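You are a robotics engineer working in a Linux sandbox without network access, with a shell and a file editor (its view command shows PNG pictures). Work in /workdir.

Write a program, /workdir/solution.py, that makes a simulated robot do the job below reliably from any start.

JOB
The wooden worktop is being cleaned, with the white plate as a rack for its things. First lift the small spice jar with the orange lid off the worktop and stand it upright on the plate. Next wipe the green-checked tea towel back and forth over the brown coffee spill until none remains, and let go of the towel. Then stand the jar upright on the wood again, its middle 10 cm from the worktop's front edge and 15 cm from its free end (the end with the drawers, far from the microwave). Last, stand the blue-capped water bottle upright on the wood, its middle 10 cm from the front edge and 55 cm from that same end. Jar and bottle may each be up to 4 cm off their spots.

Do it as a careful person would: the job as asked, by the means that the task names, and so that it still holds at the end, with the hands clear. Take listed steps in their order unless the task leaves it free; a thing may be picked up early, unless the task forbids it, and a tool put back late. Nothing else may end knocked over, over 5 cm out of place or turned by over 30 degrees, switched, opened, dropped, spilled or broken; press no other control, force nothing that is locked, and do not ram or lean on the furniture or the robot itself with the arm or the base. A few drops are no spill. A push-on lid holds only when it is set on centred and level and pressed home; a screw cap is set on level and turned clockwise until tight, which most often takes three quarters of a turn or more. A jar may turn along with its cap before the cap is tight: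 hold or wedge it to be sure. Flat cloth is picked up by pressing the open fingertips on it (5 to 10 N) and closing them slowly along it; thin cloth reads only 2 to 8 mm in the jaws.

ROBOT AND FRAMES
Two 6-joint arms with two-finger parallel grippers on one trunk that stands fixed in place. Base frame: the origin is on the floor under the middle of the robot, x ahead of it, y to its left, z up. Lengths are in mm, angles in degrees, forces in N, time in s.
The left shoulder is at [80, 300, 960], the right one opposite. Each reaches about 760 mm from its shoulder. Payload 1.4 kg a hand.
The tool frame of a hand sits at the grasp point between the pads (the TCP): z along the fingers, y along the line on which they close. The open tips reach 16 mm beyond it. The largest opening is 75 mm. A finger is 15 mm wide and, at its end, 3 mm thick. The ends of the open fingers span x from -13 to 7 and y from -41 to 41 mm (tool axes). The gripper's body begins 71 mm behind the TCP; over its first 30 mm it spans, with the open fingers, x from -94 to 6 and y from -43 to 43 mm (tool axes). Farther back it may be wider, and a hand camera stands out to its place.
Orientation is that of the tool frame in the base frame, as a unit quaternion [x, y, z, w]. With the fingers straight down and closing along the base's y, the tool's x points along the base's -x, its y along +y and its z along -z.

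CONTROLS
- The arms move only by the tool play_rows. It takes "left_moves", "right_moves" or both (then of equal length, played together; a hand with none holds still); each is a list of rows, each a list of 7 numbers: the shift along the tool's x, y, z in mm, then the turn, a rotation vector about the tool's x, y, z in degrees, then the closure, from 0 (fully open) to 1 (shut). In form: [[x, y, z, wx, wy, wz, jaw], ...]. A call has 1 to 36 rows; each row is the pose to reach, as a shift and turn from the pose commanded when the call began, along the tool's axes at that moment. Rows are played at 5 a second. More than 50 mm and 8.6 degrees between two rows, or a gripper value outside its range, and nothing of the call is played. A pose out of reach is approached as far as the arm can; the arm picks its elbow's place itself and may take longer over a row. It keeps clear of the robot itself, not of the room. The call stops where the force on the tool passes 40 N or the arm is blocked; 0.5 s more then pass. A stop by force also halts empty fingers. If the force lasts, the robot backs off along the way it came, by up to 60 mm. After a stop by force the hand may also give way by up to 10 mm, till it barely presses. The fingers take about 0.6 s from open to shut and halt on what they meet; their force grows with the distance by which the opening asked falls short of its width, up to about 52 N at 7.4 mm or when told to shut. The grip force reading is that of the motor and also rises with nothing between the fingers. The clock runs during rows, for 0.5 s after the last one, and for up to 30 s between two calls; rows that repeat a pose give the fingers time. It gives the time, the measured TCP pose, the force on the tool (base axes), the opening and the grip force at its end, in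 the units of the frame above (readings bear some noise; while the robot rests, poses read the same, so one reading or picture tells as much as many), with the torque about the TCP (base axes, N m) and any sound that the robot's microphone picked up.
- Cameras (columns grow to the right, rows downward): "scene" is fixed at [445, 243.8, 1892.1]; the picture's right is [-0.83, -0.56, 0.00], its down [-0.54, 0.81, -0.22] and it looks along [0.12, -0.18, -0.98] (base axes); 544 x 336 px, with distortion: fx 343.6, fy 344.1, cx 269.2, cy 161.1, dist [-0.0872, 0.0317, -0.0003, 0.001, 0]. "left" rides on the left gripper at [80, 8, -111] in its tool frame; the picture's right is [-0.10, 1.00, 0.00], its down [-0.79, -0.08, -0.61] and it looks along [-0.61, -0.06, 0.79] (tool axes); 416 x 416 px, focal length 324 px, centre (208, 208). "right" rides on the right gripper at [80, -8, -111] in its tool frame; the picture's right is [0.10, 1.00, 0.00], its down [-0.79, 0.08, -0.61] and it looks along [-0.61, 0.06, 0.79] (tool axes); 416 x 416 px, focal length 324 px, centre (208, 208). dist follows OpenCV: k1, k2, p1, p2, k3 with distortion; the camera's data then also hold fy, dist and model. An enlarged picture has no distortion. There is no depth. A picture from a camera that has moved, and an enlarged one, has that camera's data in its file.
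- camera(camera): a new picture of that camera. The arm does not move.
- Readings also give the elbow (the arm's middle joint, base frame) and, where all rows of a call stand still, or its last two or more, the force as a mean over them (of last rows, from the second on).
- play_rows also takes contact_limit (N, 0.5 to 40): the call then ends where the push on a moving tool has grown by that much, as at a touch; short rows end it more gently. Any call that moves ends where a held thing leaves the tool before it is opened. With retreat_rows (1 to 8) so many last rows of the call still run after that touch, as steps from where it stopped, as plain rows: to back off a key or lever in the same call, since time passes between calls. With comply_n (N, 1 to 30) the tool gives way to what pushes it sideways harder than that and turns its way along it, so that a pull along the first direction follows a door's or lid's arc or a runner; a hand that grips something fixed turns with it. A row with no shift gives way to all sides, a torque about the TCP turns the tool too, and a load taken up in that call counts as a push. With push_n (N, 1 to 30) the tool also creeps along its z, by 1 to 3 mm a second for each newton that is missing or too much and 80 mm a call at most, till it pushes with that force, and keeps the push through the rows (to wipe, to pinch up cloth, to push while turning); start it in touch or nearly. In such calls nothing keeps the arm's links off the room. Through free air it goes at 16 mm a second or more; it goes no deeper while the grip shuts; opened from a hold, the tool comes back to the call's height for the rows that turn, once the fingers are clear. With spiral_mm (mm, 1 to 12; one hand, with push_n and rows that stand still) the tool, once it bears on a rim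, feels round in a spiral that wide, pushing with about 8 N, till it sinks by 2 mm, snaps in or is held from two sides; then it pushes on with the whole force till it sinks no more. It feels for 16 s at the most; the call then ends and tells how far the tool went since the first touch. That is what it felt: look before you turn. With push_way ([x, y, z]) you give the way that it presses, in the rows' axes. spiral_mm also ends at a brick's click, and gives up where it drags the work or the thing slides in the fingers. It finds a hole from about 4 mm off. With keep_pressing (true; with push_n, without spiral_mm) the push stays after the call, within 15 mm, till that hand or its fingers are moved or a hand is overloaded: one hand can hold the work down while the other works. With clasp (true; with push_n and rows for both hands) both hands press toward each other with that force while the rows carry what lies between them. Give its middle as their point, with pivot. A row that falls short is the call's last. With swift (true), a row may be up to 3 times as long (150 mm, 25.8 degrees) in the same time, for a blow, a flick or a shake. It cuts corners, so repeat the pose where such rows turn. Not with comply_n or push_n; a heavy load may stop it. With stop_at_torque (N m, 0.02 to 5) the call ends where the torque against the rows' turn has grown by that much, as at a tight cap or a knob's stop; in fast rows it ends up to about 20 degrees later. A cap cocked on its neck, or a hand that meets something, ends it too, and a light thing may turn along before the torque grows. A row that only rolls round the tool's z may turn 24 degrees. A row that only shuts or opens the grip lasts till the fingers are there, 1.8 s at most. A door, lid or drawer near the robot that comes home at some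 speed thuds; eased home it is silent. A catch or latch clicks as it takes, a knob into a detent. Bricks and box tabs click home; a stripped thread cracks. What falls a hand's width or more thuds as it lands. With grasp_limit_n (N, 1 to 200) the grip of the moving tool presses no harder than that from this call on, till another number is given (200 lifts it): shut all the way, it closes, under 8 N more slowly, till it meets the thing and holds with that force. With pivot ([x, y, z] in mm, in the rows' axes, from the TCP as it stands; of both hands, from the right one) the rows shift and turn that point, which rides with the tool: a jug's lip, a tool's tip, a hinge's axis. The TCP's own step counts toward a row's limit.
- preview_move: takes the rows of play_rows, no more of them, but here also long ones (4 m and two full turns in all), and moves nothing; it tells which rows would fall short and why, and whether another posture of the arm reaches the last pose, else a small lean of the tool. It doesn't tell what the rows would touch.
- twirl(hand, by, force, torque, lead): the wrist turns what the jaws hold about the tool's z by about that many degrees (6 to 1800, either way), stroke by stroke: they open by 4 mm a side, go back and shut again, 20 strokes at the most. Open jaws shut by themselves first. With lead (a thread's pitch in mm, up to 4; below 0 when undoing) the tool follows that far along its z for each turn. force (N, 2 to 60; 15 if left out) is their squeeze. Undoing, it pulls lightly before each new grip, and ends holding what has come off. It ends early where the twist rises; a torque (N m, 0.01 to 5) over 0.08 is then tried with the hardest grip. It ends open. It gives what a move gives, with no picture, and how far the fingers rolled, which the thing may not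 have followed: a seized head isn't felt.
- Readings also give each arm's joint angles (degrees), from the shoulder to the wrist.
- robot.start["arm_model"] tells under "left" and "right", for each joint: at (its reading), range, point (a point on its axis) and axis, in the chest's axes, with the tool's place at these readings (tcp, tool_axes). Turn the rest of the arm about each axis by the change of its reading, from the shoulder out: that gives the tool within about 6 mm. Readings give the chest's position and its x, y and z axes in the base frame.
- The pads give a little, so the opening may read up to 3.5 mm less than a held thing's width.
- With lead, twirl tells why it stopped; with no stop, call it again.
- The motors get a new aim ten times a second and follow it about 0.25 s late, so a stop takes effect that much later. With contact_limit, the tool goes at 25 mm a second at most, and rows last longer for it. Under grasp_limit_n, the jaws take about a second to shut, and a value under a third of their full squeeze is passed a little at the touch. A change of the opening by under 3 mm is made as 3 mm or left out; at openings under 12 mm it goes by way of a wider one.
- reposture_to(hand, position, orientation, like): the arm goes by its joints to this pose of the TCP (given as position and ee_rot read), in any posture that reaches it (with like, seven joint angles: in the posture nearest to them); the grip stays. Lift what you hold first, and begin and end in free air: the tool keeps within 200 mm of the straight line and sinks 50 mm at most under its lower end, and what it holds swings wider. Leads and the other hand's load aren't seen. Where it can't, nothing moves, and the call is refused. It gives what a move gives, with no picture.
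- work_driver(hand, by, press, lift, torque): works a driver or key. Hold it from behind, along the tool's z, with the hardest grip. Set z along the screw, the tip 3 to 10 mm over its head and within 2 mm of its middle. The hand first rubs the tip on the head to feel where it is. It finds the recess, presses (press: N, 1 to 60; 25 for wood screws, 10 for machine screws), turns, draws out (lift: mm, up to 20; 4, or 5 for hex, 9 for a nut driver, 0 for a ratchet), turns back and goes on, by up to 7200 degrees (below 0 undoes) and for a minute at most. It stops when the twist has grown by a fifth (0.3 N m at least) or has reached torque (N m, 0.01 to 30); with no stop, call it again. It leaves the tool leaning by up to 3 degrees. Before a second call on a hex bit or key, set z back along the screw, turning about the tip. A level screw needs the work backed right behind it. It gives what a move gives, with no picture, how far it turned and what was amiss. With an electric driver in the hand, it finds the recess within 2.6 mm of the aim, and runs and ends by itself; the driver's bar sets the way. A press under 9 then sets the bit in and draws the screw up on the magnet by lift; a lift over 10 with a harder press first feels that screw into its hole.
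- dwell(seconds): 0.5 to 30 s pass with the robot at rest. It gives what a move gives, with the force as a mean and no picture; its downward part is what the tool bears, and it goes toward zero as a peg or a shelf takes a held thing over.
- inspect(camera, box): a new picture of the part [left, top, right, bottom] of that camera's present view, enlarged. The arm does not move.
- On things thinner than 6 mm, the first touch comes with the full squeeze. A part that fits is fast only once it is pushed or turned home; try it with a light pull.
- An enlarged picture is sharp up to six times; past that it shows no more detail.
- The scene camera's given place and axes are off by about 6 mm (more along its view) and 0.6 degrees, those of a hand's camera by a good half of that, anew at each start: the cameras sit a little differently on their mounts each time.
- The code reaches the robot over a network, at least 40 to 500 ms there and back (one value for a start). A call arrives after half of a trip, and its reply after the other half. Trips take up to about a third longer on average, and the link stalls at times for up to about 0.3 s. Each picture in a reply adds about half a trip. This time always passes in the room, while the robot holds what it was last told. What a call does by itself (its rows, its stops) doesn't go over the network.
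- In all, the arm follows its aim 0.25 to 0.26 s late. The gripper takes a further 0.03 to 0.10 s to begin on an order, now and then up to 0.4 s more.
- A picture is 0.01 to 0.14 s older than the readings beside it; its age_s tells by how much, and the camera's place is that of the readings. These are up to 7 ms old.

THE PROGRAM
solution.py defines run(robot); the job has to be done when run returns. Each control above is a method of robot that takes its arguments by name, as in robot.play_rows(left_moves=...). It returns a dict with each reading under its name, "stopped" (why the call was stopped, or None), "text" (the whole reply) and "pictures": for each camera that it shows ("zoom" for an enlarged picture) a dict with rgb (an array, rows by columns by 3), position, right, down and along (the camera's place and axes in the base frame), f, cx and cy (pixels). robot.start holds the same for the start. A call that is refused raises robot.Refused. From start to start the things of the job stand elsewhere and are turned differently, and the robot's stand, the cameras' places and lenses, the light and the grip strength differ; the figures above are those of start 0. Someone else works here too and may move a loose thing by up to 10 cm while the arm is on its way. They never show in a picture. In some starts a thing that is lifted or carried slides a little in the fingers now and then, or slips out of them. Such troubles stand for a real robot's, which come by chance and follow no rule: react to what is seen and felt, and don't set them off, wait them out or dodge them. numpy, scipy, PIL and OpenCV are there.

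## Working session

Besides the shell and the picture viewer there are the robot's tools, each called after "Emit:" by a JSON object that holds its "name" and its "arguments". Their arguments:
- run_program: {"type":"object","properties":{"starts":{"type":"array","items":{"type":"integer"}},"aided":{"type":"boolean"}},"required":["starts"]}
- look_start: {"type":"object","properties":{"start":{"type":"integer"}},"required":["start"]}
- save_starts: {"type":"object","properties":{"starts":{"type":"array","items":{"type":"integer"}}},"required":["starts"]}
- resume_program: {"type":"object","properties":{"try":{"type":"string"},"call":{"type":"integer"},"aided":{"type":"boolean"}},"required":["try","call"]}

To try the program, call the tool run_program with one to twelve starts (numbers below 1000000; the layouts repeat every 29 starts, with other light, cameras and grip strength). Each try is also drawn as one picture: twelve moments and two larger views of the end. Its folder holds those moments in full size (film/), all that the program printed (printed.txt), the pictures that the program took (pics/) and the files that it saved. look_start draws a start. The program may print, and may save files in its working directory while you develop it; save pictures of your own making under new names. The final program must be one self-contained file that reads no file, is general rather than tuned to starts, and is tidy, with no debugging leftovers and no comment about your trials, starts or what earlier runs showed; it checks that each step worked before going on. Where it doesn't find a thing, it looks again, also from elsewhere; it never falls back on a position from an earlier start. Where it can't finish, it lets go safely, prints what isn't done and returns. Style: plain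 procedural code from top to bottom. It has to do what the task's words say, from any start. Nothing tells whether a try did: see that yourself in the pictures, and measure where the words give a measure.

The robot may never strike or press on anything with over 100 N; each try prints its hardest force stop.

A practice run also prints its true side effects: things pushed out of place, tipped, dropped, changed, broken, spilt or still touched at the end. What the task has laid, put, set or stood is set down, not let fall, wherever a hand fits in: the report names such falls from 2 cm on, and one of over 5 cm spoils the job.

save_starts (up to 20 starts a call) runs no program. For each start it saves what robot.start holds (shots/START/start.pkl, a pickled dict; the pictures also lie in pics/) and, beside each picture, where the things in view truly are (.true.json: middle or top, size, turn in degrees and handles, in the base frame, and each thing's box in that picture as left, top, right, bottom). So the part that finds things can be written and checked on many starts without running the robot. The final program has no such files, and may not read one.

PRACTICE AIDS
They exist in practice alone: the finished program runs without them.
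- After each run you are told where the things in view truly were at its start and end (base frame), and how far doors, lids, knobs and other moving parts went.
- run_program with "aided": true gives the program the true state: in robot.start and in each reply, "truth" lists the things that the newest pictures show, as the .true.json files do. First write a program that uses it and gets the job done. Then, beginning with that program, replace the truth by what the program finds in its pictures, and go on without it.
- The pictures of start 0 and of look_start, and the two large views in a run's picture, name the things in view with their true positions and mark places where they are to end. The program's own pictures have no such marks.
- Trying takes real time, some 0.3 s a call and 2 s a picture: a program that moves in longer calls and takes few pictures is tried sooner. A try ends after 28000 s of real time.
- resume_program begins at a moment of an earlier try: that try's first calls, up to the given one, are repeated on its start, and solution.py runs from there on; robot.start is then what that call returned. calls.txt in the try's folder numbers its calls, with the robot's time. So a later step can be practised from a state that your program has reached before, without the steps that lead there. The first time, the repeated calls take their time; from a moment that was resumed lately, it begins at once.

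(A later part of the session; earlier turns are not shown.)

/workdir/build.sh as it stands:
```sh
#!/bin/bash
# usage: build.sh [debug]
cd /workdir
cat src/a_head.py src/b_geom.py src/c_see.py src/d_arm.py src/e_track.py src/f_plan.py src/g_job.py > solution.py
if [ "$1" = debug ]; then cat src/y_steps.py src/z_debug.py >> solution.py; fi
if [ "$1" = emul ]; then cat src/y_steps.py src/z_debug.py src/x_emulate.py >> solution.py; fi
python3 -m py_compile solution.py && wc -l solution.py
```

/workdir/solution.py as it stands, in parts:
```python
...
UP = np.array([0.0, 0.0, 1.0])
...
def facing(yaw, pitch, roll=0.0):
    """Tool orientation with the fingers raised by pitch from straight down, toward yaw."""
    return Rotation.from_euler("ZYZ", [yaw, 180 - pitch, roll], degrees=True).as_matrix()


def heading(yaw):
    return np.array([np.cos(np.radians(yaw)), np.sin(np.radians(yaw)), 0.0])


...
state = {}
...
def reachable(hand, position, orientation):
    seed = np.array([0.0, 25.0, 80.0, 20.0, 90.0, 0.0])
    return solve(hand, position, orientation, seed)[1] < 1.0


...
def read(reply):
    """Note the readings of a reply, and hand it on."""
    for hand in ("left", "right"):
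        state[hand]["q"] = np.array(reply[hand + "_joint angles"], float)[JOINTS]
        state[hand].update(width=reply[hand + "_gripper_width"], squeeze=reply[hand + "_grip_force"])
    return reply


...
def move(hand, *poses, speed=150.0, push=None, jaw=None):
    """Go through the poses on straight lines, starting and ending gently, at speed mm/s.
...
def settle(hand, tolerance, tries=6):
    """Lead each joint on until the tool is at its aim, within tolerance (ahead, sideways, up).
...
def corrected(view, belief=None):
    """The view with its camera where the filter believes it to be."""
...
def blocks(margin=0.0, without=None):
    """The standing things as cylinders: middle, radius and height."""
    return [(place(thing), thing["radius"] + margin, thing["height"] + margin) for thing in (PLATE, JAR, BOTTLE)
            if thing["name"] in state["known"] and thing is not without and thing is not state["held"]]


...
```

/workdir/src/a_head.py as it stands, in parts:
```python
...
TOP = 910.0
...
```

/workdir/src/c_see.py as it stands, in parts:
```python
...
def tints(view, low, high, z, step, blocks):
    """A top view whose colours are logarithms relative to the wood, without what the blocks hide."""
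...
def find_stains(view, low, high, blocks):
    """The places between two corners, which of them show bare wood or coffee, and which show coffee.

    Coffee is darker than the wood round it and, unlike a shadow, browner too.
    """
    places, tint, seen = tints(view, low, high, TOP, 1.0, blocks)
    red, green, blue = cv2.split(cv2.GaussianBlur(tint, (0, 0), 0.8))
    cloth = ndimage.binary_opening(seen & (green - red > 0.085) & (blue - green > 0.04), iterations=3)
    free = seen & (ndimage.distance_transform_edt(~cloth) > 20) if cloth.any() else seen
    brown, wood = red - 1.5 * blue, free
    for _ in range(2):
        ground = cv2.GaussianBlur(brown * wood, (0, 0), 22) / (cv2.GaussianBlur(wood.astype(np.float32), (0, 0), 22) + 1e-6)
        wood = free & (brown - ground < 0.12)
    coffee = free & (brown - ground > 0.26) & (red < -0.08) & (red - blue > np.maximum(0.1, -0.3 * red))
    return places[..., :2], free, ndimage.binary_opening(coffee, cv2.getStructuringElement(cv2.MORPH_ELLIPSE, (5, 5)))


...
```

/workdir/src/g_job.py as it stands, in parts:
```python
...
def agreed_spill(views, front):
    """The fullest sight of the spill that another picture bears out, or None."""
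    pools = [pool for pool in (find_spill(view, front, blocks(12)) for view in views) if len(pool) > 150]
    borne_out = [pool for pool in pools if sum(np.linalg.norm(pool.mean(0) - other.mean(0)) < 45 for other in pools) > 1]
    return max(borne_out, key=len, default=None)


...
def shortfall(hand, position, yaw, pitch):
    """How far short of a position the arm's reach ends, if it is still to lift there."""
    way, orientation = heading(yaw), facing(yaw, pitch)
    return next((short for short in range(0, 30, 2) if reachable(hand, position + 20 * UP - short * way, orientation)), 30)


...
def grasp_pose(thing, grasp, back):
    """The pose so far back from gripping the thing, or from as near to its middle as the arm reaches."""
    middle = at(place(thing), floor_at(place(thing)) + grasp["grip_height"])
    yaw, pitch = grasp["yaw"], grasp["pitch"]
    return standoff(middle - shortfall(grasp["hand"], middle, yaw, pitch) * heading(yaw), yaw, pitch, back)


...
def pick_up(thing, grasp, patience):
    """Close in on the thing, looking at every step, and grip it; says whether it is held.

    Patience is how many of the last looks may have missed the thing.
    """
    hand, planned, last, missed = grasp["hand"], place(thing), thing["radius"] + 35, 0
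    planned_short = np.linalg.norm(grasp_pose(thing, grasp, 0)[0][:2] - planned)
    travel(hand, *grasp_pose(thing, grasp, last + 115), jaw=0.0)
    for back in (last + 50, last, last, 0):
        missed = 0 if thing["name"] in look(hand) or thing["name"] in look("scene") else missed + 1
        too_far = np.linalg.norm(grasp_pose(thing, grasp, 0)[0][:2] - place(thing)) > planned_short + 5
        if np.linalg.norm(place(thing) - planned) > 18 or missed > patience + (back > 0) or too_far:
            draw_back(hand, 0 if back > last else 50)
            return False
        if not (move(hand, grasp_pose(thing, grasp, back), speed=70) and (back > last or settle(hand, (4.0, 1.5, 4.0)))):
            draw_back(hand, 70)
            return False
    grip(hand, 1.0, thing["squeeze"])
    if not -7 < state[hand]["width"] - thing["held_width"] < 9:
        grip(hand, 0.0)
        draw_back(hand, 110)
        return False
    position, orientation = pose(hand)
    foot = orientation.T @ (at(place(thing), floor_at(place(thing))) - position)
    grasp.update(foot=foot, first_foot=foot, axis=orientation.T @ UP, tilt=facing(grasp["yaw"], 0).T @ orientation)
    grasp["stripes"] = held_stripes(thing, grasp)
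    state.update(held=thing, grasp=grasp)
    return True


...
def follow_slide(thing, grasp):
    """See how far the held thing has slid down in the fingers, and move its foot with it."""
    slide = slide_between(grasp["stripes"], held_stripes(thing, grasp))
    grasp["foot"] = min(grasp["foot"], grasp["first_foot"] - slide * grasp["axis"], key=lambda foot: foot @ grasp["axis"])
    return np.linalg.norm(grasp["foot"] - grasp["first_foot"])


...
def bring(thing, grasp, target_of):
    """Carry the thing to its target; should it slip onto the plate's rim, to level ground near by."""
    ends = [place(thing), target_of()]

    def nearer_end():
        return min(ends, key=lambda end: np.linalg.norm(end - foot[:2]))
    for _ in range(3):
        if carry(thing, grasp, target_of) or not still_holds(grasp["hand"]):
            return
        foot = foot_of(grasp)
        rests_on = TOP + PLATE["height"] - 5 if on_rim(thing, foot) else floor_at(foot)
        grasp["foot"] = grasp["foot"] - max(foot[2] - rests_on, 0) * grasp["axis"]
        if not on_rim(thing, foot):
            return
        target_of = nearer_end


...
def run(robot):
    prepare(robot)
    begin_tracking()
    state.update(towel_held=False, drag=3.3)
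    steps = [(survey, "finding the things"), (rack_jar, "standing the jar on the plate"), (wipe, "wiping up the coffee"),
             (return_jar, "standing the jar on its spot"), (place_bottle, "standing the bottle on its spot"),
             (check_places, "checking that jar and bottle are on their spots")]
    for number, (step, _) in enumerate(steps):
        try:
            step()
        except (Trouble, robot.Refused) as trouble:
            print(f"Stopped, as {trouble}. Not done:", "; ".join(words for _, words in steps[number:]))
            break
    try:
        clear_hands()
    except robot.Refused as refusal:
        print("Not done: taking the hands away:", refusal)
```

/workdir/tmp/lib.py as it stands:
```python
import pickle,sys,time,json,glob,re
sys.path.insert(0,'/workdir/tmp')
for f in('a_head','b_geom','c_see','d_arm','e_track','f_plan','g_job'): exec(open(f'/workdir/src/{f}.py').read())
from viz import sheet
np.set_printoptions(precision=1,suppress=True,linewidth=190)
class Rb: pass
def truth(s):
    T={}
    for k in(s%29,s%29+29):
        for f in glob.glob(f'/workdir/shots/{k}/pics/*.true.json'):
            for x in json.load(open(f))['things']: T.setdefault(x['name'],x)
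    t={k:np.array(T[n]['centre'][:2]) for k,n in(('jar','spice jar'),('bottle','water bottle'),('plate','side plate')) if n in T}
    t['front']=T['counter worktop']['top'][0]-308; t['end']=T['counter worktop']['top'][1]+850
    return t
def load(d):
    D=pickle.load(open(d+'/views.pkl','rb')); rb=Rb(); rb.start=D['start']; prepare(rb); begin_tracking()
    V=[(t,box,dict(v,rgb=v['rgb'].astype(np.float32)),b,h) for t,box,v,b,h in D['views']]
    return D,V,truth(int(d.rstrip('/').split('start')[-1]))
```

```bash
cd /workdir && python3 - <<'EOF'
def edit(p,*pairs):
    s=open(p).read()
    for a,b in pairs:
        assert s.count(a)==1,(p,a,s.count(a))
        s=s.replace(a,b)
    open(p,'w').write(s)
edit('src/c_see.py',
('''        ground = cv2.GaussianBlur(brown * wood, (0, 0), 22) / (cv2.GaussianBlur(wood.astype(np.float32), (0, 0), 22) + 1e-6)
''','''        share = cv2.GaussianBlur(wood.astype(np.float32), (0, 0), 22)
        ground = cv2.GaussianBlur(brown * wood, (0, 0), 22) / (share + 1e-6)
'''))
edit('src/g_job.py',
('''    borne_out = [pool for pool in pools if sum(np.linalg.norm(pool.mean(0) - other.mean(0)) < 45 for other in pools) > 1]
''','''    borne_out = [pool for pool in pools
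                 if sum(np.linalg.norm(pool.mean(0) - other.mean(0)) < 45 for other in pools) > 1]
'''),
('''    way, orientation = heading(yaw), facing(yaw, pitch)
    return next((short for short in range(0, 30, 2) if reachable(hand, position + 20 * UP - short * way, orientation)), 30)
''','''    for short in range(0, 30, 2):
        if reachable(hand, position + 20 * UP - short * heading(yaw), facing(yaw, pitch)):
            return short
    return 30
'''),
('''        if not (move(hand, grasp_pose(thing, grasp, back), speed=70) and (back > last or settle(hand, (4.0, 1.5, 4.0)))):
''','''        arrived = move(hand, grasp_pose(thing, grasp, back), speed=70)
        if not arrived or (back <= last and not settle(hand, (4.0, 1.5, 4.0))):
'''),
('''    grasp["foot"] = min(grasp["foot"], grasp["first_foot"] - slide * grasp["axis"], key=lambda foot: foot @ grasp["axis"])
''','''    slid = grasp["first_foot"] - slide * grasp["axis"]
    grasp["foot"] = min(grasp["foot"], slid, key=lambda foot: foot @ grasp["axis"])
'''),
('''
    def nearer_end():
        return min(ends, key=lambda end: np.linalg.norm(end - foot[:2]))
''',''),
('''        target_of = nearer_end
''','''        nearer = min(ends, key=lambda end: np.linalg.norm(end - foot[:2]))
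        target_of = lambda: nearer
'''),
('''    steps = [(survey, "finding the things"), (rack_jar, "standing the jar on the plate"), (wipe, "wiping up the coffee"),
             (return_jar, "standing the jar on its spot"), (place_bottle, "standing the bottle on its spot"),
''','''    steps = [(survey, "finding the things"),
             (rack_jar, "standing the jar on the plate"),
             (wipe, "wiping up the coffee"),
             (return_jar, "standing the jar on its spot"),
             (place_bottle, "standing the bottle on its spot"),
'''))
EOF
./build.sh && awk 'length>120{print NR": "length}' solution.py; sed -n '/^def pick_up/,/^def rack_spot/p' solution.py
cat > tmp/margin3.py <<'EOF'
exec(open('tmp/lib.py').read())
n=0
for d in sys.argv[1:]:
    try: D,V,T=load(d)
    except Exception as e: continue
    if D.get('spill') is None: continue
    spill=D['spill']; state['known']={'jar','bottle','plate'}
    low, high = np.maximum(spill.min(0) - (45, 90), (D["front"] + 12, -np.inf)), spill.max(0) + 45
    for t,box,v,b,held in [x for x in V if x[1]]:
        state['belief']=b; n+=1
        _,free,st=find_stains(corrected(v,b),low,high,blocks(25))
        if st.any(): print(d,int(t),v['camera'],st.sum())
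print(n,'pictures')
EOF
python3 tmp/margin3.py runs/01[3-9]_*
```

```text
1304 solution.py
def pick_up(thing, grasp, patience):
    """Close in on the thing, looking at every step, and grip it; says whether it is held.

    Patience is how many of the last looks may have missed the thing.
    """
    hand, planned, last, missed = grasp["hand"], place(thing), thing["radius"] + 35, 0
    planned_short = np.linalg.norm(grasp_pose(thing, grasp, 0)[0][:2] - planned)
    travel(hand, *grasp_pose(thing, grasp, last + 115), jaw=0.0)
    for back in (last + 50, last, last, 0):
        missed = 0 if thing["name"] in look(hand) or thing["name"] in look("scene") else missed + 1
        too_far = np.linalg.norm(grasp_pose(thing, grasp, 0)[0][:2] - place(thing)) > planned_short + 5
        if np.linalg.norm(place(thing) - planned) > 18 or missed > patience + (back > 0) or too_far:
            draw_back(hand, 0 if back > last else 50)
            return False
        arrived = move(hand, grasp_pose(thing, grasp, back), speed=70)
        if not arrived or (back <= last and not settle(hand, (4.0, 1.5, 4.0))):
            draw_back(hand, 70)
            return False
    grip(hand, 1.0, thing["squeeze"])
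    if not -7 < state[hand]["width"] - thing["held_width"] < 9:
        grip(hand, 0.0)
        draw_back(hand, 110)
        return False
    position, orientation = pose(hand)
    foot = orientation.T @ (at(place(thing), floor_at(place(thing))) - position)
    grasp.update(foot=foot, first_foot=foot, axis=orientation.T @ UP, tilt=facing(grasp["yaw"], 0).T @ orientation)
    grasp["stripes"] = held_stripes(thing, grasp)
    state.update(held=thing, grasp=grasp)
    return True


def still_holds(hand):
    return state[hand]["width"] > 20 and state[hand]["squeeze"] > 12


def follow_slide(thing, grasp):
    """See how far the held thing has slid down in the fingers, and move its foot with it."""
    slide = slide_between(grasp["stripes"], held_stripes(thing, grasp))
    slid = grasp["first_foot"] - slide * grasp["axis"]
    grasp["foot"] = min(grasp["foot"], slid, key=lambda foot: foot @ grasp["axis"])
    return np.linalg.norm(grasp["foot"] - grasp["first_foot"])


def on_rim(thing, xy):
    """Whether the thing's foot would meet the plate's rim there."""
    return PLATE_FLAT - thing["radius"] < np.linalg.norm(xy[:2] - place(PLATE)) < PLATE["radius"] + thing["radius"] + 3


def carry(thing, grasp, target_of):
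    """Lift the held thing and bring it over its target; says whether it got there.

    It goes in short legs. Before each, the hand makes up for what the thing has slid in the
    fingers, and the other things are looked at again. A long slide ends it over level ground.
    """
    hand = grasp["hand"]
    detours = [reach * heading(angle) for reach in (40, 80, 130) for angle in range(0, 360, 45)]
    for _ in range(20):
        position, orientation = aim(hand)
        level = TOP + LIFT - (orientation @ grasp["foot"])[2]
        if position[2] < level - 4 or pose(hand)[0][2] < level - 8:
            going = (move(hand, (at(position, level), orientation), speed=25, push=thing["weight"] * UP)
                     and settle(hand, (10.0, 10.0, 4.0), tries=4))
        else:
            look("scene")
            target = target_of()
            yaw = best_yaw(hand, thing, target, grasp["grip_height"], grasp["pitch"])[0]
            orientation = orientation if yaw is None else facing(yaw, 0) @ grasp["tilt"]
            goal = at(target - (orientation @ grasp["foot"])[:2], level)
            if np.linalg.norm(goal - position) < 6:
                return settle(hand, (4.0, 3.0, 7.0), tries=4)
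            way = route(hand, goal, orientation, detours)
            going = move(hand, *(way if len(way) < 6 else way[:4]), speed=50)
        if not going or not still_holds(hand):
            return False
        if follow_slide(thing, grasp) > 18 and not on_rim(thing, foot_of(grasp)):
            return False
    return False


def bring(thing, grasp, target_of):
    """Carry the thing to its target; should it slip onto the plate's rim, to level ground near by."""
    ends = [place(thing), target_of()]
    for _ in range(3):
        if carry(thing, grasp, target_of) or not still_holds(grasp["hand"]):
            return
        foot = foot_of(grasp)
        rests_on = TOP + PLATE["height"] - 5 if on_rim(thing, foot) else floor_at(foot)
        grasp["foot"] = grasp["foot"] - max(foot[2] - rests_on, 0) * grasp["axis"]
        if not on_rim(thing, foot):
            return
        nearer = min(ends, key=lambda end: np.linalg.norm(end - foot[:2]))
        target_of = lambda: nearer


def set_down():
    """Lower what is held step by step until it sinks no more, let go, and draw the hand back.

    The joints may stick for a step, so well above the ground it takes two stalls in a row.
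    """
    thing, grasp = state["held"], state["grasp"]
    hand, stalls = grasp["hand"], 0
    for number in range(16):
        foot, (position, orientation) = foot_of(grasp), aim(hand)
        height = foot[2] - floor_at(foot)
        step = np.clip(height - 6, 5, 12)
        if not still_holds(hand) or not move(hand, (position - step * UP, orientation), speed=25):
            break
        stalls = stalls + 1 if number > 0 and foot[2] - foot_of(grasp)[2] < 0.35 * step else 0
        if stalls > (height > 12):
            break
    move(hand, (at(aim(hand)[0], pose(hand)[0][2] - 1), aim(hand)[1]), speed=25, push=-0.5 * UP)
    set_place(thing, foot_of(grasp), 20.0)
    grip(hand, 0.0)
    state["held"] = None
    draw_back(hand, thing["radius"] + 85)


def stand(thing, target_of, tolerance):
    """Stand the thing upright at target_of(), and see that it stands there."""
    failures = 0
    for _ in range(9):
        search(thing)
        if np.linalg.norm(place(thing) - target_of()) < tolerance:
            return
        grasp = plan_grasp(thing, target_of())
        if grasp["hand"] == "left":
            go_to_lookout("right", -1, at(place(PLATE), TOP + 60))
        else:
            go_to_lookout("left", 0)
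        if pick_up(thing, grasp, failures):
            bring(thing, grasp, target_of)
            set_down()
            failures = 0
        else:
            failures += 1
    raise Trouble(f"the {thing['name']} could not be brought to its place")


def rack_spot():
runs/015_start10 143 left 1028
runs/015_start10 143 scene 1021
runs/015_start10 156 left 78
runs/015_start10 156 scene 80
runs/015_start26 128 left 833
runs/015_start26 128 scene 908
runs/015_start27 113 left 1541
runs/015_start27 113 scene 1559
runs/015_start27 124 left 131
runs/015_start27 124 scene 131
runs/015_start28 117 left 1824
runs/015_start28 117 scene 1240
runs/015_start28 129 left 416
runs/015_start28 129 scene 71
152 pictures
```

```bash
cd /workdir && cat > tmp/margin4.py <<'EOF'
exec(open('tmp/lib.py').read())
out=[]
for d in sys.argv[1:]:
    try: D,V,T=load(d)
    except Exception as e: continue
    if D.get('spill') is None: continue
    spill=D['spill']; state['known']={'jar','bottle','plate'}
    low, high = np.maximum(spill.min(0) - (45, 90), (D["front"] + 12, -np.inf)), spill.max(0) + 45
    for t,box,v,b,held in [x for x in V if x[1]]:
        state['belief']=b; w=corrected(v,b)
        places, tint, seen = tints(w, low, high, TOP, 1.0, blocks(25))
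        red, green, blue = cv2.split(cv2.GaussianBlur(tint, (0, 0), 0.8))
        _,free,st=find_stains(w,low,high,blocks(25))
        if st.any(): continue
        brown, wood = red - 1.5 * blue, free
        for _ in range(2):
            ground = cv2.GaussianBlur(brown * wood, (0, 0), 22) / (cv2.GaussianBlur(wood.astype(np.float32), (0, 0), 22) + 1e-6)
            wood = free & (brown - ground < 0.12)
        sc=np.where(free&(red<-0.08)&(red - blue > np.maximum(0.1, -0.3 * red)),brown-ground,0)
        e=ndimage.grey_erosion(sc,size=(3,3),mode='constant')
        e5=ndimage.grey_erosion(sc,footprint=cv2.getStructuringElement(cv2.MORPH_ELLIPSE,(5,5)),mode='constant')
        i=np.unravel_index(e.argmax(),e.shape)
        out.append((e.max(),e5.max(),d,int(t),v['camera'],places[i][:2]-[D['front'],D['end']]))
out.sort(key=lambda o:-o[0])
for o in out[:14]: print('%.3f %.3f'%o[:2],*o[2:])
print(len(out))
EOF
python3 tmp/margin4.py runs/01[3-9]_*
```

```text
0.450 0.249 runs/015_start26 141 scene [ 134.  -544.1]
0.421 0.234 runs/015_start26 141 left [ 136.  -544.1]
0.187 0.176 runs/016_start36 197 left [  54.  -524.4]
0.169 0.142 runs/016_start39 172 scene [ 106.  -536.1]
0.134 0.000 runs/014_start13 175 left [  29.  -700.9]
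0.000 0.000 runs/013_start1 227 left [  19.  -713.5]
0.000 0.000 runs/013_start1 227 scene [  19.  -713.5]
0.000 0.000 runs/013_start14 201 left [  17.  -710.7]
0.000 0.000 runs/013_start14 201 scene [  17.  -710.7]
0.000 0.000 runs/013_start20 182 left [  19.  -710.1]
0.000 0.000 runs/013_start20 182 scene [  19.  -710.1]
0.000 0.000 runs/013_start4 203 left [  13.  -712.1]
0.000 0.000 runs/013_start4 203 scene [  13.  -712.1]
0.000 0.000 runs/013_start5 173 left [  15.  -706.4]
138
```

```bash
cd /workdir && python3 - <<'EOF'
p='src/c_see.py'; s=open(p).read()
a='ndimage.binary_opening(coffee, cv2.getStructuringElement(cv2.MORPH_ELLIPSE, (5, 5)))'
assert s.count(a)==1
open(p,'w').write(s.replace(a,'ndimage.binary_opening(coffee, np.ones((3, 3)))'))
EOF
python3 tmp/margin3.py runs/01[3-9]_* && ./build.sh && sed -n '/^def stains_left/,$p' solution.py
```

```text
runs/015_start10 143 left 1063
runs/015_start10 143 scene 1071
runs/015_start10 156 left 83
runs/015_start10 156 scene 92
runs/015_start26 128 left 948
runs/015_start26 128 scene 1041
runs/015_start26 141 left 19
runs/015_start26 141 scene 19
runs/015_start27 113 left 1559
runs/015_start27 113 scene 1593
runs/015_start27 124 left 140
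runs/015_start27 124 scene 150
runs/015_start28 117 left 1875
runs/015_start28 117 scene 1262
runs/015_start28 129 left 417
runs/015_start28 129 scene 77
152 pictures
1304 solution.py
def stains_left():
    """Places round the spill where coffee shows, or where it was and the wood cannot be seen."""
    spill = state["spill"]
    low, high = np.maximum(spill.min(0) - (45, 90), (state["front"] + 12, -np.inf)), spill.max(0) + 45
    corners = np.array([at([x, y], TOP) for x in (low[0], high[0]) for y in (low[1], high[1])])
    hidden, found = np.ones(len(spill), bool), [np.zeros((0, 2))]
    for camera in ("left", "scene"):
        view = corrected(snap(camera))
        pixels = np.clip(project(view, corners), 0, view["rgb"].shape[1::-1])
        if np.ptp(pixels, axis=0).min() > 20:
            view = corrected(snap(camera, [int(v) for v in (*pixels.min(0), *pixels.max(0))]))
            places, free, stains = find_stains(view, low, high, blocks(25))
            hidden &= ~free[tuple(np.clip(spill - low, 0, None).astype(int).T)]
            found.append(places[stains])
    return np.vstack(found + [spill[hidden]] * int(hidden.mean() > 0.1))


def towel_gap(xy):
    """How far the nearest bit of towel that is seen lies from xy."""
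    gaps = [300.0]
    for camera in ("left", "scene"):
        places, cloth = find_towel(corrected(snap(camera)), state["front"], blocks(10))
        gaps.extend(np.linalg.norm(places[cloth][:, :2] - xy, axis=1))
    return min(gaps)


def wipe():
    """Wipe until no coffee shows, and leave the towel beside the spill's place, clear of the bottle's spot."""
    stains = state["spill"]
    yaw = bearing("left", stains.mean(0)) + 5
    travel("left", at(stains.mean(0), 1180) - 290 * heading(yaw), facing(yaw, 34))
    aside = np.array([state["front"] + 135, stains[:, 1].min() - 250])
    for _ in range(10):
        if not state["towel_held"]:
            take_towel()
        if (len(stains) and not wipe_lanes(stains)) or not rub([aside]):
            continue
        stains = stains_left()
        if len(stains):
            continue
        if rub([aside + (0, np.clip(towel_gap(bottle_spot()) - 110, -60, 130))]):
            release_towel()
        go_to_lookout("right", 0)
        if towel_gap(bottle_spot()) > BOTTLE["radius"] + 15:
            return
    raise Trouble("the wood was not seen clean" if len(stains) else "the towel could not be laid aside")


# ---------------------------------------------------------------- the job

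def rack_jar():
    stand(JAR, rack_spot, 20)


def return_jar():
    stand(JAR, jar_spot, 18)


def place_bottle():
    stand(BOTTLE, bottle_spot, 18)


def check_places():
    """Look at jar and bottle once more, and put back one that has left its spot."""
    go_to_lookout("left", 2)
    stand(JAR, jar_spot, 25)
    stand(BOTTLE, bottle_spot, 25)


def clear_hands():
    """Set down or let go of whatever is held, and take both hands away from the worktop."""
    if state["held"]:
        set_down()
    if state["towel_held"]:
        release_towel()
    for hand in ("left", "right"):
        go_to_lookout(hand, 0)


def run(robot):
    prepare(robot)
    begin_tracking()
    state.update(towel_held=False, drag=3.3)
    steps = [(survey, "finding the things"),
             (rack_jar, "standing the jar on the plate"),
             (wipe, "wiping up the coffee"),
             (return_jar, "standing the jar on its spot"),
             (place_bottle, "standing the bottle on its spot"),
             (check_places, "checking that jar and bottle are on their spots")]
    for number, (step, _) in enumerate(steps):
        try:
            step()
        except (Trouble, robot.Refused) as trouble:
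            print(f"Stopped, as {trouble}. Not done:", "; ".join(words for _, words in steps[number:]))
            break
    try:
        clear_hands()
    except robot.Refused as refusal:
        print("Not done: taking the hands away:", refusal)
```

Emit:
{"name": "run_program", "arguments": {"starts": [107,108,109,110,111,112,113,114,115,116,117,118]}}

```text
start 107: the program ran to its end; ended at 288 s after 208 calls; force stops 0; side effects: none; picture: runs/021_start107/film.png
truly, at the start (base frame, mm): spice jar middle [524.0, 310.0, 960.0], turned 7.0 degrees; side plate middle [731.0, 160.0, 920.0], turned 0.0 degrees; tea towel middle [660.0, -234.0, 913.0], its own corners [[519.0, -336.0, 911.0], [525.0, -334.0, 913.0], [525.0, -334.0, 915.0], [521.0, -327.0, 917.0]], 26% lying open; counter worktop top [788.0, -320.0, 910.0], turned -90.0 degrees; water bottle middle [756.0, 140.0, 1023.0], turned 0.0 degrees; lid middle [524.0, 310.0, 1004.0], turned 7.0 degrees; left counter cupboard door middle [527.0, -404.0, 510.0], turned to 0.0 degrees (shut 0.0, open 94.0)
truly, at the end (base frame, mm): spice jar middle [584.0, 378.0, 960.0], turned 15.0 degrees; side plate middle [731.0, 160.0, 920.0], turned 0.0 degrees; tea towel middle [679.0, -291.0, 917.0], its own corners [[628.0, -443.0, 911.0], [630.0, -439.0, 913.0], [626.0, -445.0, 914.0], [618.0, -441.0, 917.0]], 21% lying open; counter worktop top [788.0, -320.0, 910.0], turned -90.0 degrees; water bottle middle [583.0, -25.0, 1016.0], turned -18.0 degrees; lid middle [584.0, 378.0, 1004.0], turned 15.0 degrees; lid middle [583.0, -25.0, 1120.0], turned -18.0 degrees
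truly, parts that move: left counter cupboard door turns from 0 (shut) to 94 (open) degrees: 0 at the start, 0 to 0 on the way, 0 at the end; top counter drawer slides from 0 (shut) to 475 (open) mm: 0 at the start, 0 to 0 on the way, 0 at the end; second counter drawer slides from 0 (shut) to 475 (open) mm: 0 at the start, 0 to 0 on the way, 0 at the end; microwave door turns from 0 (shut) to 100 (open) degrees: 0 at the start, 0 to 0 on the way, 0 at the end

start 108: the program ran to its end; ended at 330 s after 210 calls; force stops 0; side effects: none; picture: runs/021_start108/film.png
truly, at the start (base frame, mm): spice jar middle [688.0, 259.0, 960.0], turned -84.0 degrees; side plate middle [712.0, 110.0, 920.0], turned 0.0 degrees; tea towel middle [710.0, -284.0, 913.0], its own corners [[569.0, -386.0, 911.0], [575.0, -384.0, 913.0], [575.0, -384.0, 915.0], [571.0, -377.0, 917.0]], 26% lying open; counter worktop top [838.0, -370.0, 910.0], turned -90.0 degrees; water bottle middle [737.0, 90.0, 1023.0], turned 0.0 degrees; lid middle [688.0, 259.0, 1004.0], turned -84.0 degrees; top counter drawer middle [774.0, 128.0, 778.0], slid to 0.0 (shut 0.0, open 475.0); left counter cupboard door middle [577.0, -454.0, 510.0], turned to 0.0 degrees (shut 0.0, open 94.0)
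truly, at the end (base frame, mm): spice jar middle [632.0, 326.0, 960.0], turned -77.0 degrees; side plate middle [712.0, 110.0, 920.0], turned 0.0 degrees; tea towel middle [720.0, -338.0, 918.0], its own corners [[660.0, -488.0, 911.0], [665.0, -484.0, 913.0], [663.0, -488.0, 914.0], [654.0, -482.0, 917.0]], 19% lying open; counter worktop top [838.0, -370.0, 910.0], turned -90.0 degrees; water bottle middle [624.0, -74.0, 1016.0], turned -16.0 degrees; lid middle [632.0, 326.0, 1004.0], turned -77.0 degrees; lid middle [624.0, -74.0, 1120.0], turned -16.0 degrees
truly, parts that move: top counter drawer slides from 0 (shut) to 475 (open) mm: 0 at the start, 0 to 0 on the way, 0 at the end; left counter cupboard door turns from 0 (shut) to 94 (open) degrees: 0 at the start, 0 to 0 on the way, 0 at the end; second counter drawer slides from 0 (shut) to 475 (open) mm: 0 at the start, 0 to 0 on the way, 0 at the end; microwave door turns from 0 (shut) to 100 (open) degrees: 0 at the start, 0 to 0 on the way, 0 at the end

start 109: the program ran to its end; ended at 95 s after 95 calls; force stops 0; side effects: spice tipped; picture: runs/021_start109/film.png
truly, at the start (base frame, mm): spice jar middle [550.0, 194.0, 960.0], turned 179.0 degrees; side plate middle [716.0, 110.0, 920.0], turned 0.0 degrees; tea towel middle [660.0, -284.0, 913.0], its own corners [[519.0, -386.0, 911.0], [525.0, -384.0, 913.0], [525.0, -384.0, 915.0], [521.0, -377.0, 917.0]], 26% lying open; counter worktop top [788.0, -370.0, 910.0], turned -90.0 degrees; water bottle middle [741.0, 90.0, 1023.0], turned 0.0 degrees; lid middle [550.0, 194.0, 1004.0], turned 179.0 degrees; top counter drawer middle [724.0, 128.0, 778.0], slid to 0.0 (shut 0.0, open 475.0); left counter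 cupboard door middle [527.0, -454.0, 510.0], turned to 0.0 degrees (shut 0.0, open 94.0); second counter drawer middle [724.0, 128.0, 634.0], slid to 0.0 (shut 0.0, open 475.0)
truly, at the end (base frame, mm): spice jar middle [747.0, 149.0, 943.0], turned 142.0 degrees; side plate middle [716.0, 110.0, 920.0], turned 0.0 degrees; tea towel middle [660.0, -284.0, 913.0], its own corners [[519.0, -386.0, 911.0], [525.0, -384.0, 913.0], [525.0, -384.0, 915.0], [521.0, -377.0, 917.0]], 26% lying open; counter worktop top [788.0, -370.0, 910.0], turned -90.0 degrees; water bottle middle [741.0, 90.0, 1023.0], turned -1.0 degrees
truly, parts that move: top counter drawer slides from 0 (shut) to 475 (open) mm: 0 at the start, 0 to 0 on the way, 0 at the end; left counter cupboard door turns from 0 (shut) to 94 (open) degrees: 0 at the start, 0 to 0 on the way, 0 at the end; second counter drawer slides from 0 (shut) to 475 (open) mm: 0 at the start, 0 to 0 on the way, 0 at the end
Stopped, as the jar is not seen standing anywhere. Not done: standing the jar on the plate; wiping up the coffee; standing the jar on its spot; standing the bottle on its spot; checking that jar and bottle are on their spots

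start 110: the program ran to its end; ended at 160 s after 109 calls; force stops 0; side effects: none; picture: runs/021_start110/film.png
truly, at the start (base frame, mm): spice jar middle [646.0, 204.0, 960.0], turned -3.0 degrees; side plate middle [643.0, 60.0, 920.0], turned 0.0 degrees; tea towel middle [660.0, -334.0, 913.0], its own corners [[519.0, -436.0, 911.0], [525.0, -434.0, 913.0], [525.0, -434.0, 915.0], [521.0, -427.0, 917.0]], 26% lying open; counter worktop top [788.0, -420.0, 910.0], turned -90.0 degrees; water bottle middle [668.0, 40.0, 1023.0], turned 0.0 degrees; lid middle [646.0, 204.0, 1004.0], turned -3.0 degrees; top counter drawer middle [724.0, 78.0, 778.0], slid to 0.0 (shut 0.0, open 475.0); left counter cupboard door middle [527.0, -504.0, 510.0], turned to 0.0 degrees (shut 0.0, open 94.0); lid middle [668.0, 40.0, 1126.0], turned 0.0 degrees
truly, at the end (base frame, mm): spice jar middle [611.0, 84.0, 966.0], turned -15.0 degrees; side plate middle [643.0, 60.0, 920.0], turned 0.0 degrees; tea towel middle [660.0, -334.0, 913.0], its own corners [[519.0, -436.0, 911.0], [525.0, -434.0, 913.0], [525.0, -434.0, 915.0], [521.0, -427.0, 917.0]], 26% lying open; counter worktop top [788.0, -420.0, 910.0], turned -90.0 degrees; water bottle middle [668.0, 40.0, 1023.0], turned 0.0 degrees; lid middle [611.0, 84.0, 1011.0], turned -15.0 degrees; lid middle [668.0, 40.0, 1126.0], turned 0.0 degrees
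truly, parts that move: top counter drawer slides from 0 (shut) to 475 (open) mm: 0 at the start, 0 to 0 on the way, 0 at the end; left counter cupboard door turns from 0 (shut) to 94 (open) degrees: 0 at the start, 0 to 0 on the way, 0 at the end; second counter drawer slides from 0 (shut) to 475 (open) mm: 0 at the start, 0 to 0 on the way, 0 at the end
Stopped, as the towel could not be picked up. Not done: wiping up the coffee; standing the jar on its spot; standing the bottle on its spot; checking that jar and bottle are on their spots

start 111: the program ran to its end; ended at 113 s after 107 calls; force stops 0; side effects: spice/cap on the floor; spice broken; spilled 37 ml or g; spice/cap was pushed out of place; spice/cap was dropped, not set down; something was spilt; picture: runs/021_start111/film.png
truly, at the start (base frame, mm): spice jar middle [573.0, 268.0, 960.0], turned 134.0 degrees; side plate middle [555.0, 110.0, 920.0], turned 0.0 degrees; tea towel middle [660.0, -284.0, 913.0], its own corners [[519.0, -386.0, 911.0], [525.0, -384.0, 913.0], [525.0, -384.0, 915.0], [521.0, -377.0, 917.0]], 26% lying open; counter worktop top [788.0, -370.0, 910.0], turned -90.0 degrees; water bottle middle [580.0, 90.0, 1023.0], turned 0.0 degrees; lid middle [573.0, 268.0, 1004.0], turned 134.0 degrees; lid middle [580.0, 90.0, 1126.0], turned 0.0 degrees; top counter drawer middle [724.0, 128.0, 778.0], slid to 0.0 (shut 0.0, open 475.0); left counter cupboard door middle [527.0, -454.0, 510.0], turned to 0.0 degrees (shut 0.0, open 94.0); second counter drawer middle [724.0, 128.0, 634.0], slid to 0.0 (shut 0.0, open 475.0)
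truly, at the end (base frame, mm): spice jar middle [1850.0, 7851.0, -59997.0], turned 93.0 degrees; side plate middle [555.0, 110.0, 920.0], turned 0.0 degrees; tea towel middle [660.0, -284.0, 913.0], its own corners [[519.0, -386.0, 911.0], [525.0, -384.0, 913.0], [525.0, -384.0, 915.0], [521.0, -377.0, 917.0]], 26% lying open; counter worktop top [788.0, -370.0, 910.0], turned -90.0 degrees; water bottle middle [580.0, 90.0, 1023.0], turned 0.0 degrees; lid middle [580.0, 90.0, 1126.0], turned 0.0 degrees
truly, parts that move: top counter drawer slides from 0 (shut) to 475 (open) mm: 0 at the start, 0 to 0 on the way, 0 at the end; left counter cupboard door turns from 0 (shut) to 94 (open) degrees: 0 at the start, 0 to 0 on the way, 0 at the end; second counter drawer slides from 0 (shut) to 475 (open) mm: 0 at the start, 0 to 0 on the way, 0 at the end
Stopped, as the jar is not seen standing anywhere. Not done: standing the jar on the plate; wiping up the coffee; standing the jar on its spot; standing the bottle on its spot; checking that jar and bottle are on their spots

start 112: the program ran to its end; ended at 361 s after 229 calls; force stops 0; side effects: none; picture: runs/021_start112/film.png
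truly, at the start (base frame, mm): spice jar middle [598.0, 300.0, 960.0], turned 100.0 degrees; side plate middle [768.0, 160.0, 920.0], turned 0.0 degrees; tea towel middle [710.0, -234.0, 913.0], its own corners [[569.0, -336.0, 911.0], [575.0, -334.0, 913.0], [575.0, -334.0, 915.0], [571.0, -327.0, 917.0]], 26% lying open; counter worktop top [838.0, -320.0, 910.0], turned -90.0 degrees; water bottle middle [793.0, 140.0, 1023.0], turned 0.0 degrees; lid middle [598.0, 300.0, 1004.0], turned 100.0 degrees; top counter drawer middle [774.0, 178.0, 778.0], slid to 0.0 (shut 0.0, open 475.0); left counter cupboard door middle [577.0, -404.0, 510.0], turned to 0.0 degrees (shut 0.0, open 94.0)
truly, at the end (base frame, mm): spice jar middle [630.0, 380.0, 960.0], turned 109.0 degrees; side plate middle [768.0, 160.0, 920.0], turned 0.0 degrees; tea towel middle [707.0, -289.0, 917.0], its own corners [[675.0, -451.0, 911.0], [677.0, -446.0, 913.0], [672.0, -449.0, 915.0], [664.0, -444.0, 917.0]], 20% lying open; counter worktop top [838.0, -320.0, 910.0], turned -90.0 degrees; water bottle middle [628.0, -27.0, 1016.0], turned -17.0 degrees; lid middle [630.0, 380.0, 1004.0], turned 109.0 degrees; lid middle [628.0, -27.0, 1120.0], turned -17.0 degrees
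truly, parts that move: top counter drawer slides from 0 (shut) to 475 (open) mm: 0 at the start, 0 to 0 on the way, 0 at the end; left counter cupboard door turns from 0 (shut) to 94 (open) degrees: 0 at the start, 0 to 0 on the way, 0 at the end; second counter drawer slides from 0 (shut) to 475 (open) mm: 0 at the start, 0 to 0 on the way, 0 at the end; microwave door turns from 0 (shut) to 100 (open) degrees: 0 at the start, 0 to 0 on the way, 0 at the end

start 113: the program ran to its end; ended at 334 s after 209 calls; force stops 0; side effects: none; picture: runs/021_start113/film.png
truly, at the start (base frame, mm): spice jar middle [598.0, 312.0, 960.0], turned 15.0 degrees; side plate middle [630.0, 160.0, 920.0], turned 0.0 degrees; tea towel middle [660.0, -234.0, 913.0], its own corners [[519.0, -336.0, 911.0], [525.0, -334.0, 913.0], [525.0, -334.0, 915.0], [521.0, -327.0, 917.0]], 26% lying open; counter worktop top [788.0, -320.0, 910.0], turned -90.0 degrees; water bottle middle [655.0, 140.0, 1023.0], turned 0.0 degrees; lid middle [598.0, 312.0, 1004.0], turned 15.0 degrees; top counter drawer middle [724.0, 178.0, 778.0], slid to 0.0 (shut 0.0, open 475.0); lid middle [655.0, 140.0, 1126.0], turned 0.0 degrees; left counter cupboard door middle [527.0, -404.0, 510.0], turned to 0.0 degrees (shut 0.0, open 94.0); second counter drawer middle [724.0, 178.0, 634.0], slid to 0.0 (shut 0.0, open 475.0)
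truly, at the end (base frame, mm): spice jar middle [582.0, 378.0, 960.0], turned 22.0 degrees; side plate middle [630.0, 160.0, 920.0], turned 0.0 degrees; tea towel middle [653.0, -284.0, 918.0], its own corners [[662.0, -444.0, 911.0], [661.0, -439.0, 913.0], [659.0, -445.0, 915.0], [651.0, -446.0, 917.0]], 19% lying open; counter worktop top [788.0, -320.0, 910.0], turned -90.0 degrees; water bottle middle [581.0, -24.0, 1016.0], turned -17.0 degrees; lid middle [582.0, 378.0, 1004.0], turned 22.0 degrees; lid middle [581.0, -24.0, 1120.0], turned -17.0 degrees
truly, parts that move: top counter drawer slides from 0 (shut) to 475 (open) mm: 0 at the start, 0 to 0 on the way, 0 at the end; left counter cupboard door turns from 0 (shut) to 94 (open) degrees: 0 at the start, 0 to 0 on the way, 0 at the end; second counter drawer slides from 0 (shut) to 475 (open) mm: 0 at the start, 0 to 0 on the way, 0 at the end; microwave door turns from 0 (shut) to 100 (open) degrees: 0 at the start, 0 to 0 on the way, 0 at the end

start 114: the program ran to its end; ended at 388 s after 234 calls; force stops 0; side effects: spice tipped; picture: runs/021_start114/film.png
truly, at the start (base frame, mm): spice jar middle [586.0, 136.0, 960.0], turned 62.0 degrees; side plate middle [751.0, 60.0, 920.0], turned 0.0 degrees; tea towel middle [660.0, -334.0, 913.0], its own corners [[519.0, -436.0, 911.0], [525.0, -434.0, 913.0], [525.0, -434.0, 915.0], [521.0, -427.0, 917.0]], 26% lying open; counter worktop top [788.0, -420.0, 910.0], turned -90.0 degrees; water bottle middle [776.0, 40.0, 1023.0], turned 0.0 degrees; lid middle [586.0, 136.0, 1004.0], turned 62.0 degrees; top counter drawer middle [724.0, 78.0, 778.0], slid to 0.0 (shut 0.0, open 475.0); left counter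 cupboard door middle [527.0, -504.0, 510.0], turned to 0.0 degrees (shut 0.0, open 94.0)
truly, at the end (base frame, mm): spice jar middle [611.0, 230.0, 932.0], turned -98.0 degrees; side plate middle [751.0, 60.0, 920.0], turned 0.0 degrees; tea towel middle [664.0, -381.0, 918.0], its own corners [[646.0, -544.0, 911.0], [646.0, -536.0, 913.0], [647.0, -538.0, 915.0], [637.0, -535.0, 917.0]], 20% lying open; counter worktop top [788.0, -420.0, 910.0], turned -90.0 degrees; water bottle middle [776.0, 42.0, 1023.0], turned -4.0 degrees; lid middle [655.0, 223.0, 932.0], turned -98.0 degrees
truly, parts that move: top counter drawer slides from 0 (shut) to 475 (open) mm: 0 at the start, 0 to 0 on the way, 0 at the end; left counter cupboard door turns from 0 (shut) to 94 (open) degrees: 0 at the start, 0 to 0 on the way, 0 at the end; microwave door turns from 0 (shut) to 100 (open) degrees: 0 at the start, 0 to 0 on the way, 0 at the end; second counter drawer slides from 0 (shut) to 475 (open) mm: 0 at the start, 0 to 0 on the way, 0 at the end
Stopped, as the jar is not seen standing anywhere. Not done: standing the jar on its spot; standing the bottle on its spot; checking that jar and bottle are on their spots

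start 115: the program ran to its end; ended at 351 s after 204 calls; force stops 0; side effects: none; picture: runs/021_start115/film.png
truly, at the start (base frame, mm): spice jar middle [569.0, 207.0, 960.0], turned -139.0 degrees; side plate middle [561.0, 60.0, 920.0], turned 0.0 degrees; tea towel middle [660.0, -334.0, 913.0], its own corners [[519.0, -436.0, 911.0], [525.0, -434.0, 913.0], [525.0, -434.0, 915.0], [521.0, -427.0, 917.0]], 26% lying open; counter worktop top [788.0, -420.0, 910.0], turned -90.0 degrees; water bottle middle [586.0, 40.0, 1023.0], turned 0.0 degrees; lid middle [569.0, 207.0, 1004.0], turned -139.0 degrees; lid middle [586.0, 40.0, 1126.0], turned 0.0 degrees; top counter drawer middle [724.0, 78.0, 778.0], slid to 0.0 (shut 0.0, open 475.0); left counter cupboard door middle [527.0, -504.0, 510.0], turned to 0.0 degrees (shut 0.0, open 94.0)
truly, at the end (base frame, mm): spice jar middle [581.0, 279.0, 960.0], turned -132.0 degrees; side plate middle [561.0, 60.0, 920.0], turned 0.0 degrees; tea towel middle [667.0, -373.0, 917.0], its own corners [[675.0, -534.0, 911.0], [679.0, -530.0, 913.0], [675.0, -531.0, 915.0], [666.0, -532.0, 917.0]], 20% lying open; counter worktop top [788.0, -420.0, 910.0], turned -90.0 degrees; water bottle middle [578.0, -122.0, 1016.0], turned -13.0 degrees; lid middle [581.0, 279.0, 1004.0], turned -132.0 degrees; lid middle [578.0, -122.0, 1120.0], turned -13.0 degrees
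truly, parts that move: top counter drawer slides from 0 (shut) to 475 (open) mm: 0 at the start, 0 to 0 on the way, 0 at the end; left counter cupboard door turns from 0 (shut) to 94 (open) degrees: 0 at the start, 0 to 0 on the way, 0 at the end; second counter drawer slides from 0 (shut) to 475 (open) mm: 0 at the start, 0 to 0 on the way, 0 at the end; microwave door turns from 0 (shut) to 100 (open) degrees: 0 at the start, 0 to 0 on the way, 0 at the end

start 116: the program ran to its end; ended at 369 s after 209 calls; force stops 0; side effects: none; picture: runs/021_start116/film.png
truly, at the start (base frame, mm): spice jar middle [583.0, 183.0, 960.0], turned 92.0 degrees; side plate middle [762.0, 110.0, 920.0], turned 0.0 degrees; tea towel middle [710.0, -284.0, 913.0], its own corners [[569.0, -386.0, 911.0], [575.0, -384.0, 913.0], [575.0, -384.0, 915.0], [571.0, -377.0, 917.0]], 26% lying open; counter worktop top [838.0, -370.0, 910.0], turned -90.0 degrees; water bottle middle [787.0, 90.0, 1023.0], turned 0.0 degrees; lid middle [583.0, 183.0, 1004.0], turned 92.0 degrees; top counter drawer middle [774.0, 128.0, 778.0], slid to 0.0 (shut 0.0, open 475.0); left counter cupboard door middle [577.0, -454.0, 510.0], turned to 0.0 degrees (shut 0.0, open 94.0)
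truly, at the end (base frame, mm): spice jar middle [633.0, 330.0, 960.0], turned 107.0 degrees; side plate middle [762.0, 110.0, 920.0], turned 0.0 degrees; tea towel middle [711.0, -340.0, 918.0], its own corners [[684.0, -500.0, 911.0], [679.0, -495.0, 913.0], [672.0, -501.0, 914.0], [662.0, -496.0, 916.0]], 21% lying open; counter worktop top [838.0, -370.0, 910.0], turned -90.0 degrees; water bottle middle [637.0, -72.0, 1016.0], turned -16.0 degrees; lid middle [633.0, 330.0, 1004.0], turned 107.0 degrees; lid middle [637.0, -72.0, 1120.0], turned -16.0 degrees
truly, parts that move: top counter drawer slides from 0 (shut) to 475 (open) mm: 0 at the start, 0 to 0 on the way, 0 at the end; left counter cupboard door turns from 0 (shut) to 94 (open) degrees: 0 at the start, 0 to 0 on the way, 0 at the end; second counter drawer slides from 0 (shut) to 475 (open) mm: 0 at the start, 0 to 0 on the way, 0 at the end; microwave door turns from 0 (shut) to 100 (open) degrees: 0 at the start, 0 to 0 on the way, 0 at the end

start 117: the program ran to its end; ended at 352 s after 211 calls; force stops 0; side effects: none; picture: runs/021_start117/film.png
truly, at the start (base frame, mm): spice jar middle [597.0, 257.0, 960.0], turned 115.0 degrees; side plate middle [687.0, 110.0, 920.0], turned 0.0 degrees; tea towel middle [710.0, -284.0, 913.0], its own corners [[569.0, -386.0, 911.0], [575.0, -384.0, 913.0], [575.0, -384.0, 915.0], [571.0, -377.0, 917.0]], 26% lying open; counter worktop top [838.0, -370.0, 910.0], turned -90.0 degrees; water bottle middle [712.0, 90.0, 1023.0], turned 0.0 degrees; lid middle [597.0, 257.0, 1004.0], turned 115.0 degrees; top counter drawer middle [774.0, 128.0, 778.0], slid to 0.0 (shut 0.0, open 475.0); left counter cupboard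 door middle [577.0, -454.0, 510.0], turned to 0.0 degrees (shut 0.0, open 94.0); lid middle [712.0, 90.0, 1126.0], turned 0.0 degrees
truly, at the end (base frame, mm): spice jar middle [631.0, 328.0, 960.0], turned 123.0 degrees; side plate middle [687.0, 110.0, 920.0], turned 0.0 degrees; tea towel middle [708.0, -331.0, 919.0], its own corners [[703.0, -493.0, 911.0], [705.0, -487.0, 913.0], [701.0, -491.0, 915.0], [692.0, -490.0, 917.0]], 19% lying open; counter worktop top [838.0, -370.0, 910.0], turned -90.0 degrees; water bottle middle [626.0, -73.0, 1016.0], turned -16.0 degrees; lid middle [631.0, 328.0, 1004.0], turned 123.0 degrees; lid middle [626.0, -73.0, 1120.0], turned -16.0 degrees
truly, parts that move: top counter drawer slides from 0 (shut) to 475 (open) mm: 0 at the start, 0 to 0 on the way, 0 at the end; left counter cupboard door turns from 0 (shut) to 94 (open) degrees: 0 at the start, 0 to 0 on the way, 0 at the end; second counter drawer slides from 0 (shut) to 475 (open) mm: 0 at the start, 0 to 0 on the way, 0 at the end; microwave door turns from 0 (shut) to 100 (open) degrees: 0 at the start, 0 to 0 on the way, 0 at the end

start 118: the program ran to its end; ended at 325 s after 215 calls; force stops 0; side effects: none; picture: runs/021_start118/film.png
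truly, at the start (base frame, mm): spice jar middle [605.0, 254.0, 960.0], turned 102.0 degrees; side plate middle [754.0, 160.0, 920.0], turned 0.0 degrees; tea towel middle [660.0, -234.0, 913.0], its own corners [[519.0, -336.0, 911.0], [525.0, -334.0, 913.0], [525.0, -334.0, 915.0], [521.0, -327.0, 917.0]], 26% lying open; counter worktop top [788.0, -320.0, 910.0], turned -90.0 degrees; water bottle middle [779.0, 140.0, 1023.0], turned 0.0 degrees; lid middle [605.0, 254.0, 1004.0], turned 102.0 degrees; top counter drawer middle [724.0, 178.0, 778.0], slid to 0.0 (shut 0.0, open 475.0); left counter cupboard door middle [527.0, -404.0, 510.0], turned to 0.0 degrees (shut 0.0, open 94.0); second counter drawer middle [724.0, 178.0, 634.0], slid to 0.0 (shut 0.0, open 475.0)
truly, at the end (base frame, mm): spice jar middle [583.0, 381.0, 960.0], turned 103.0 degrees; side plate middle [754.0, 160.0, 920.0], turned 0.0 degrees; tea towel middle [663.0, -288.0, 918.0], its own corners [[654.0, -451.0, 911.0], [654.0, -446.0, 913.0], [652.0, -452.0, 914.0], [642.0, -450.0, 917.0]], 20% lying open; counter worktop top [788.0, -320.0, 910.0], turned -90.0 degrees; water bottle middle [590.0, -24.0, 1016.0], turned -17.0 degrees; lid middle [583.0, 381.0, 1004.0], turned 103.0 degrees; lid middle [590.0, -24.0, 1120.0], turned -17.0 degrees
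truly, parts that move: top counter drawer slides from 0 (shut) to 475 (open) mm: 0 at the start, 0 to 0 on the way, 0 at the end; left counter cupboard door turns from 0 (shut) to 94 (open) degrees: 0 at the start, 0 to 0 on the way, 0 at the end; second counter drawer slides from 0 (shut) to 475 (open) mm: 0 at the start, 0 to 0 on the way, 0 at the end; microwave door turns from 0 (shut) to 100 (open) degrees: 0 at the start, 0 to 0 on the way, 0 at the end
```

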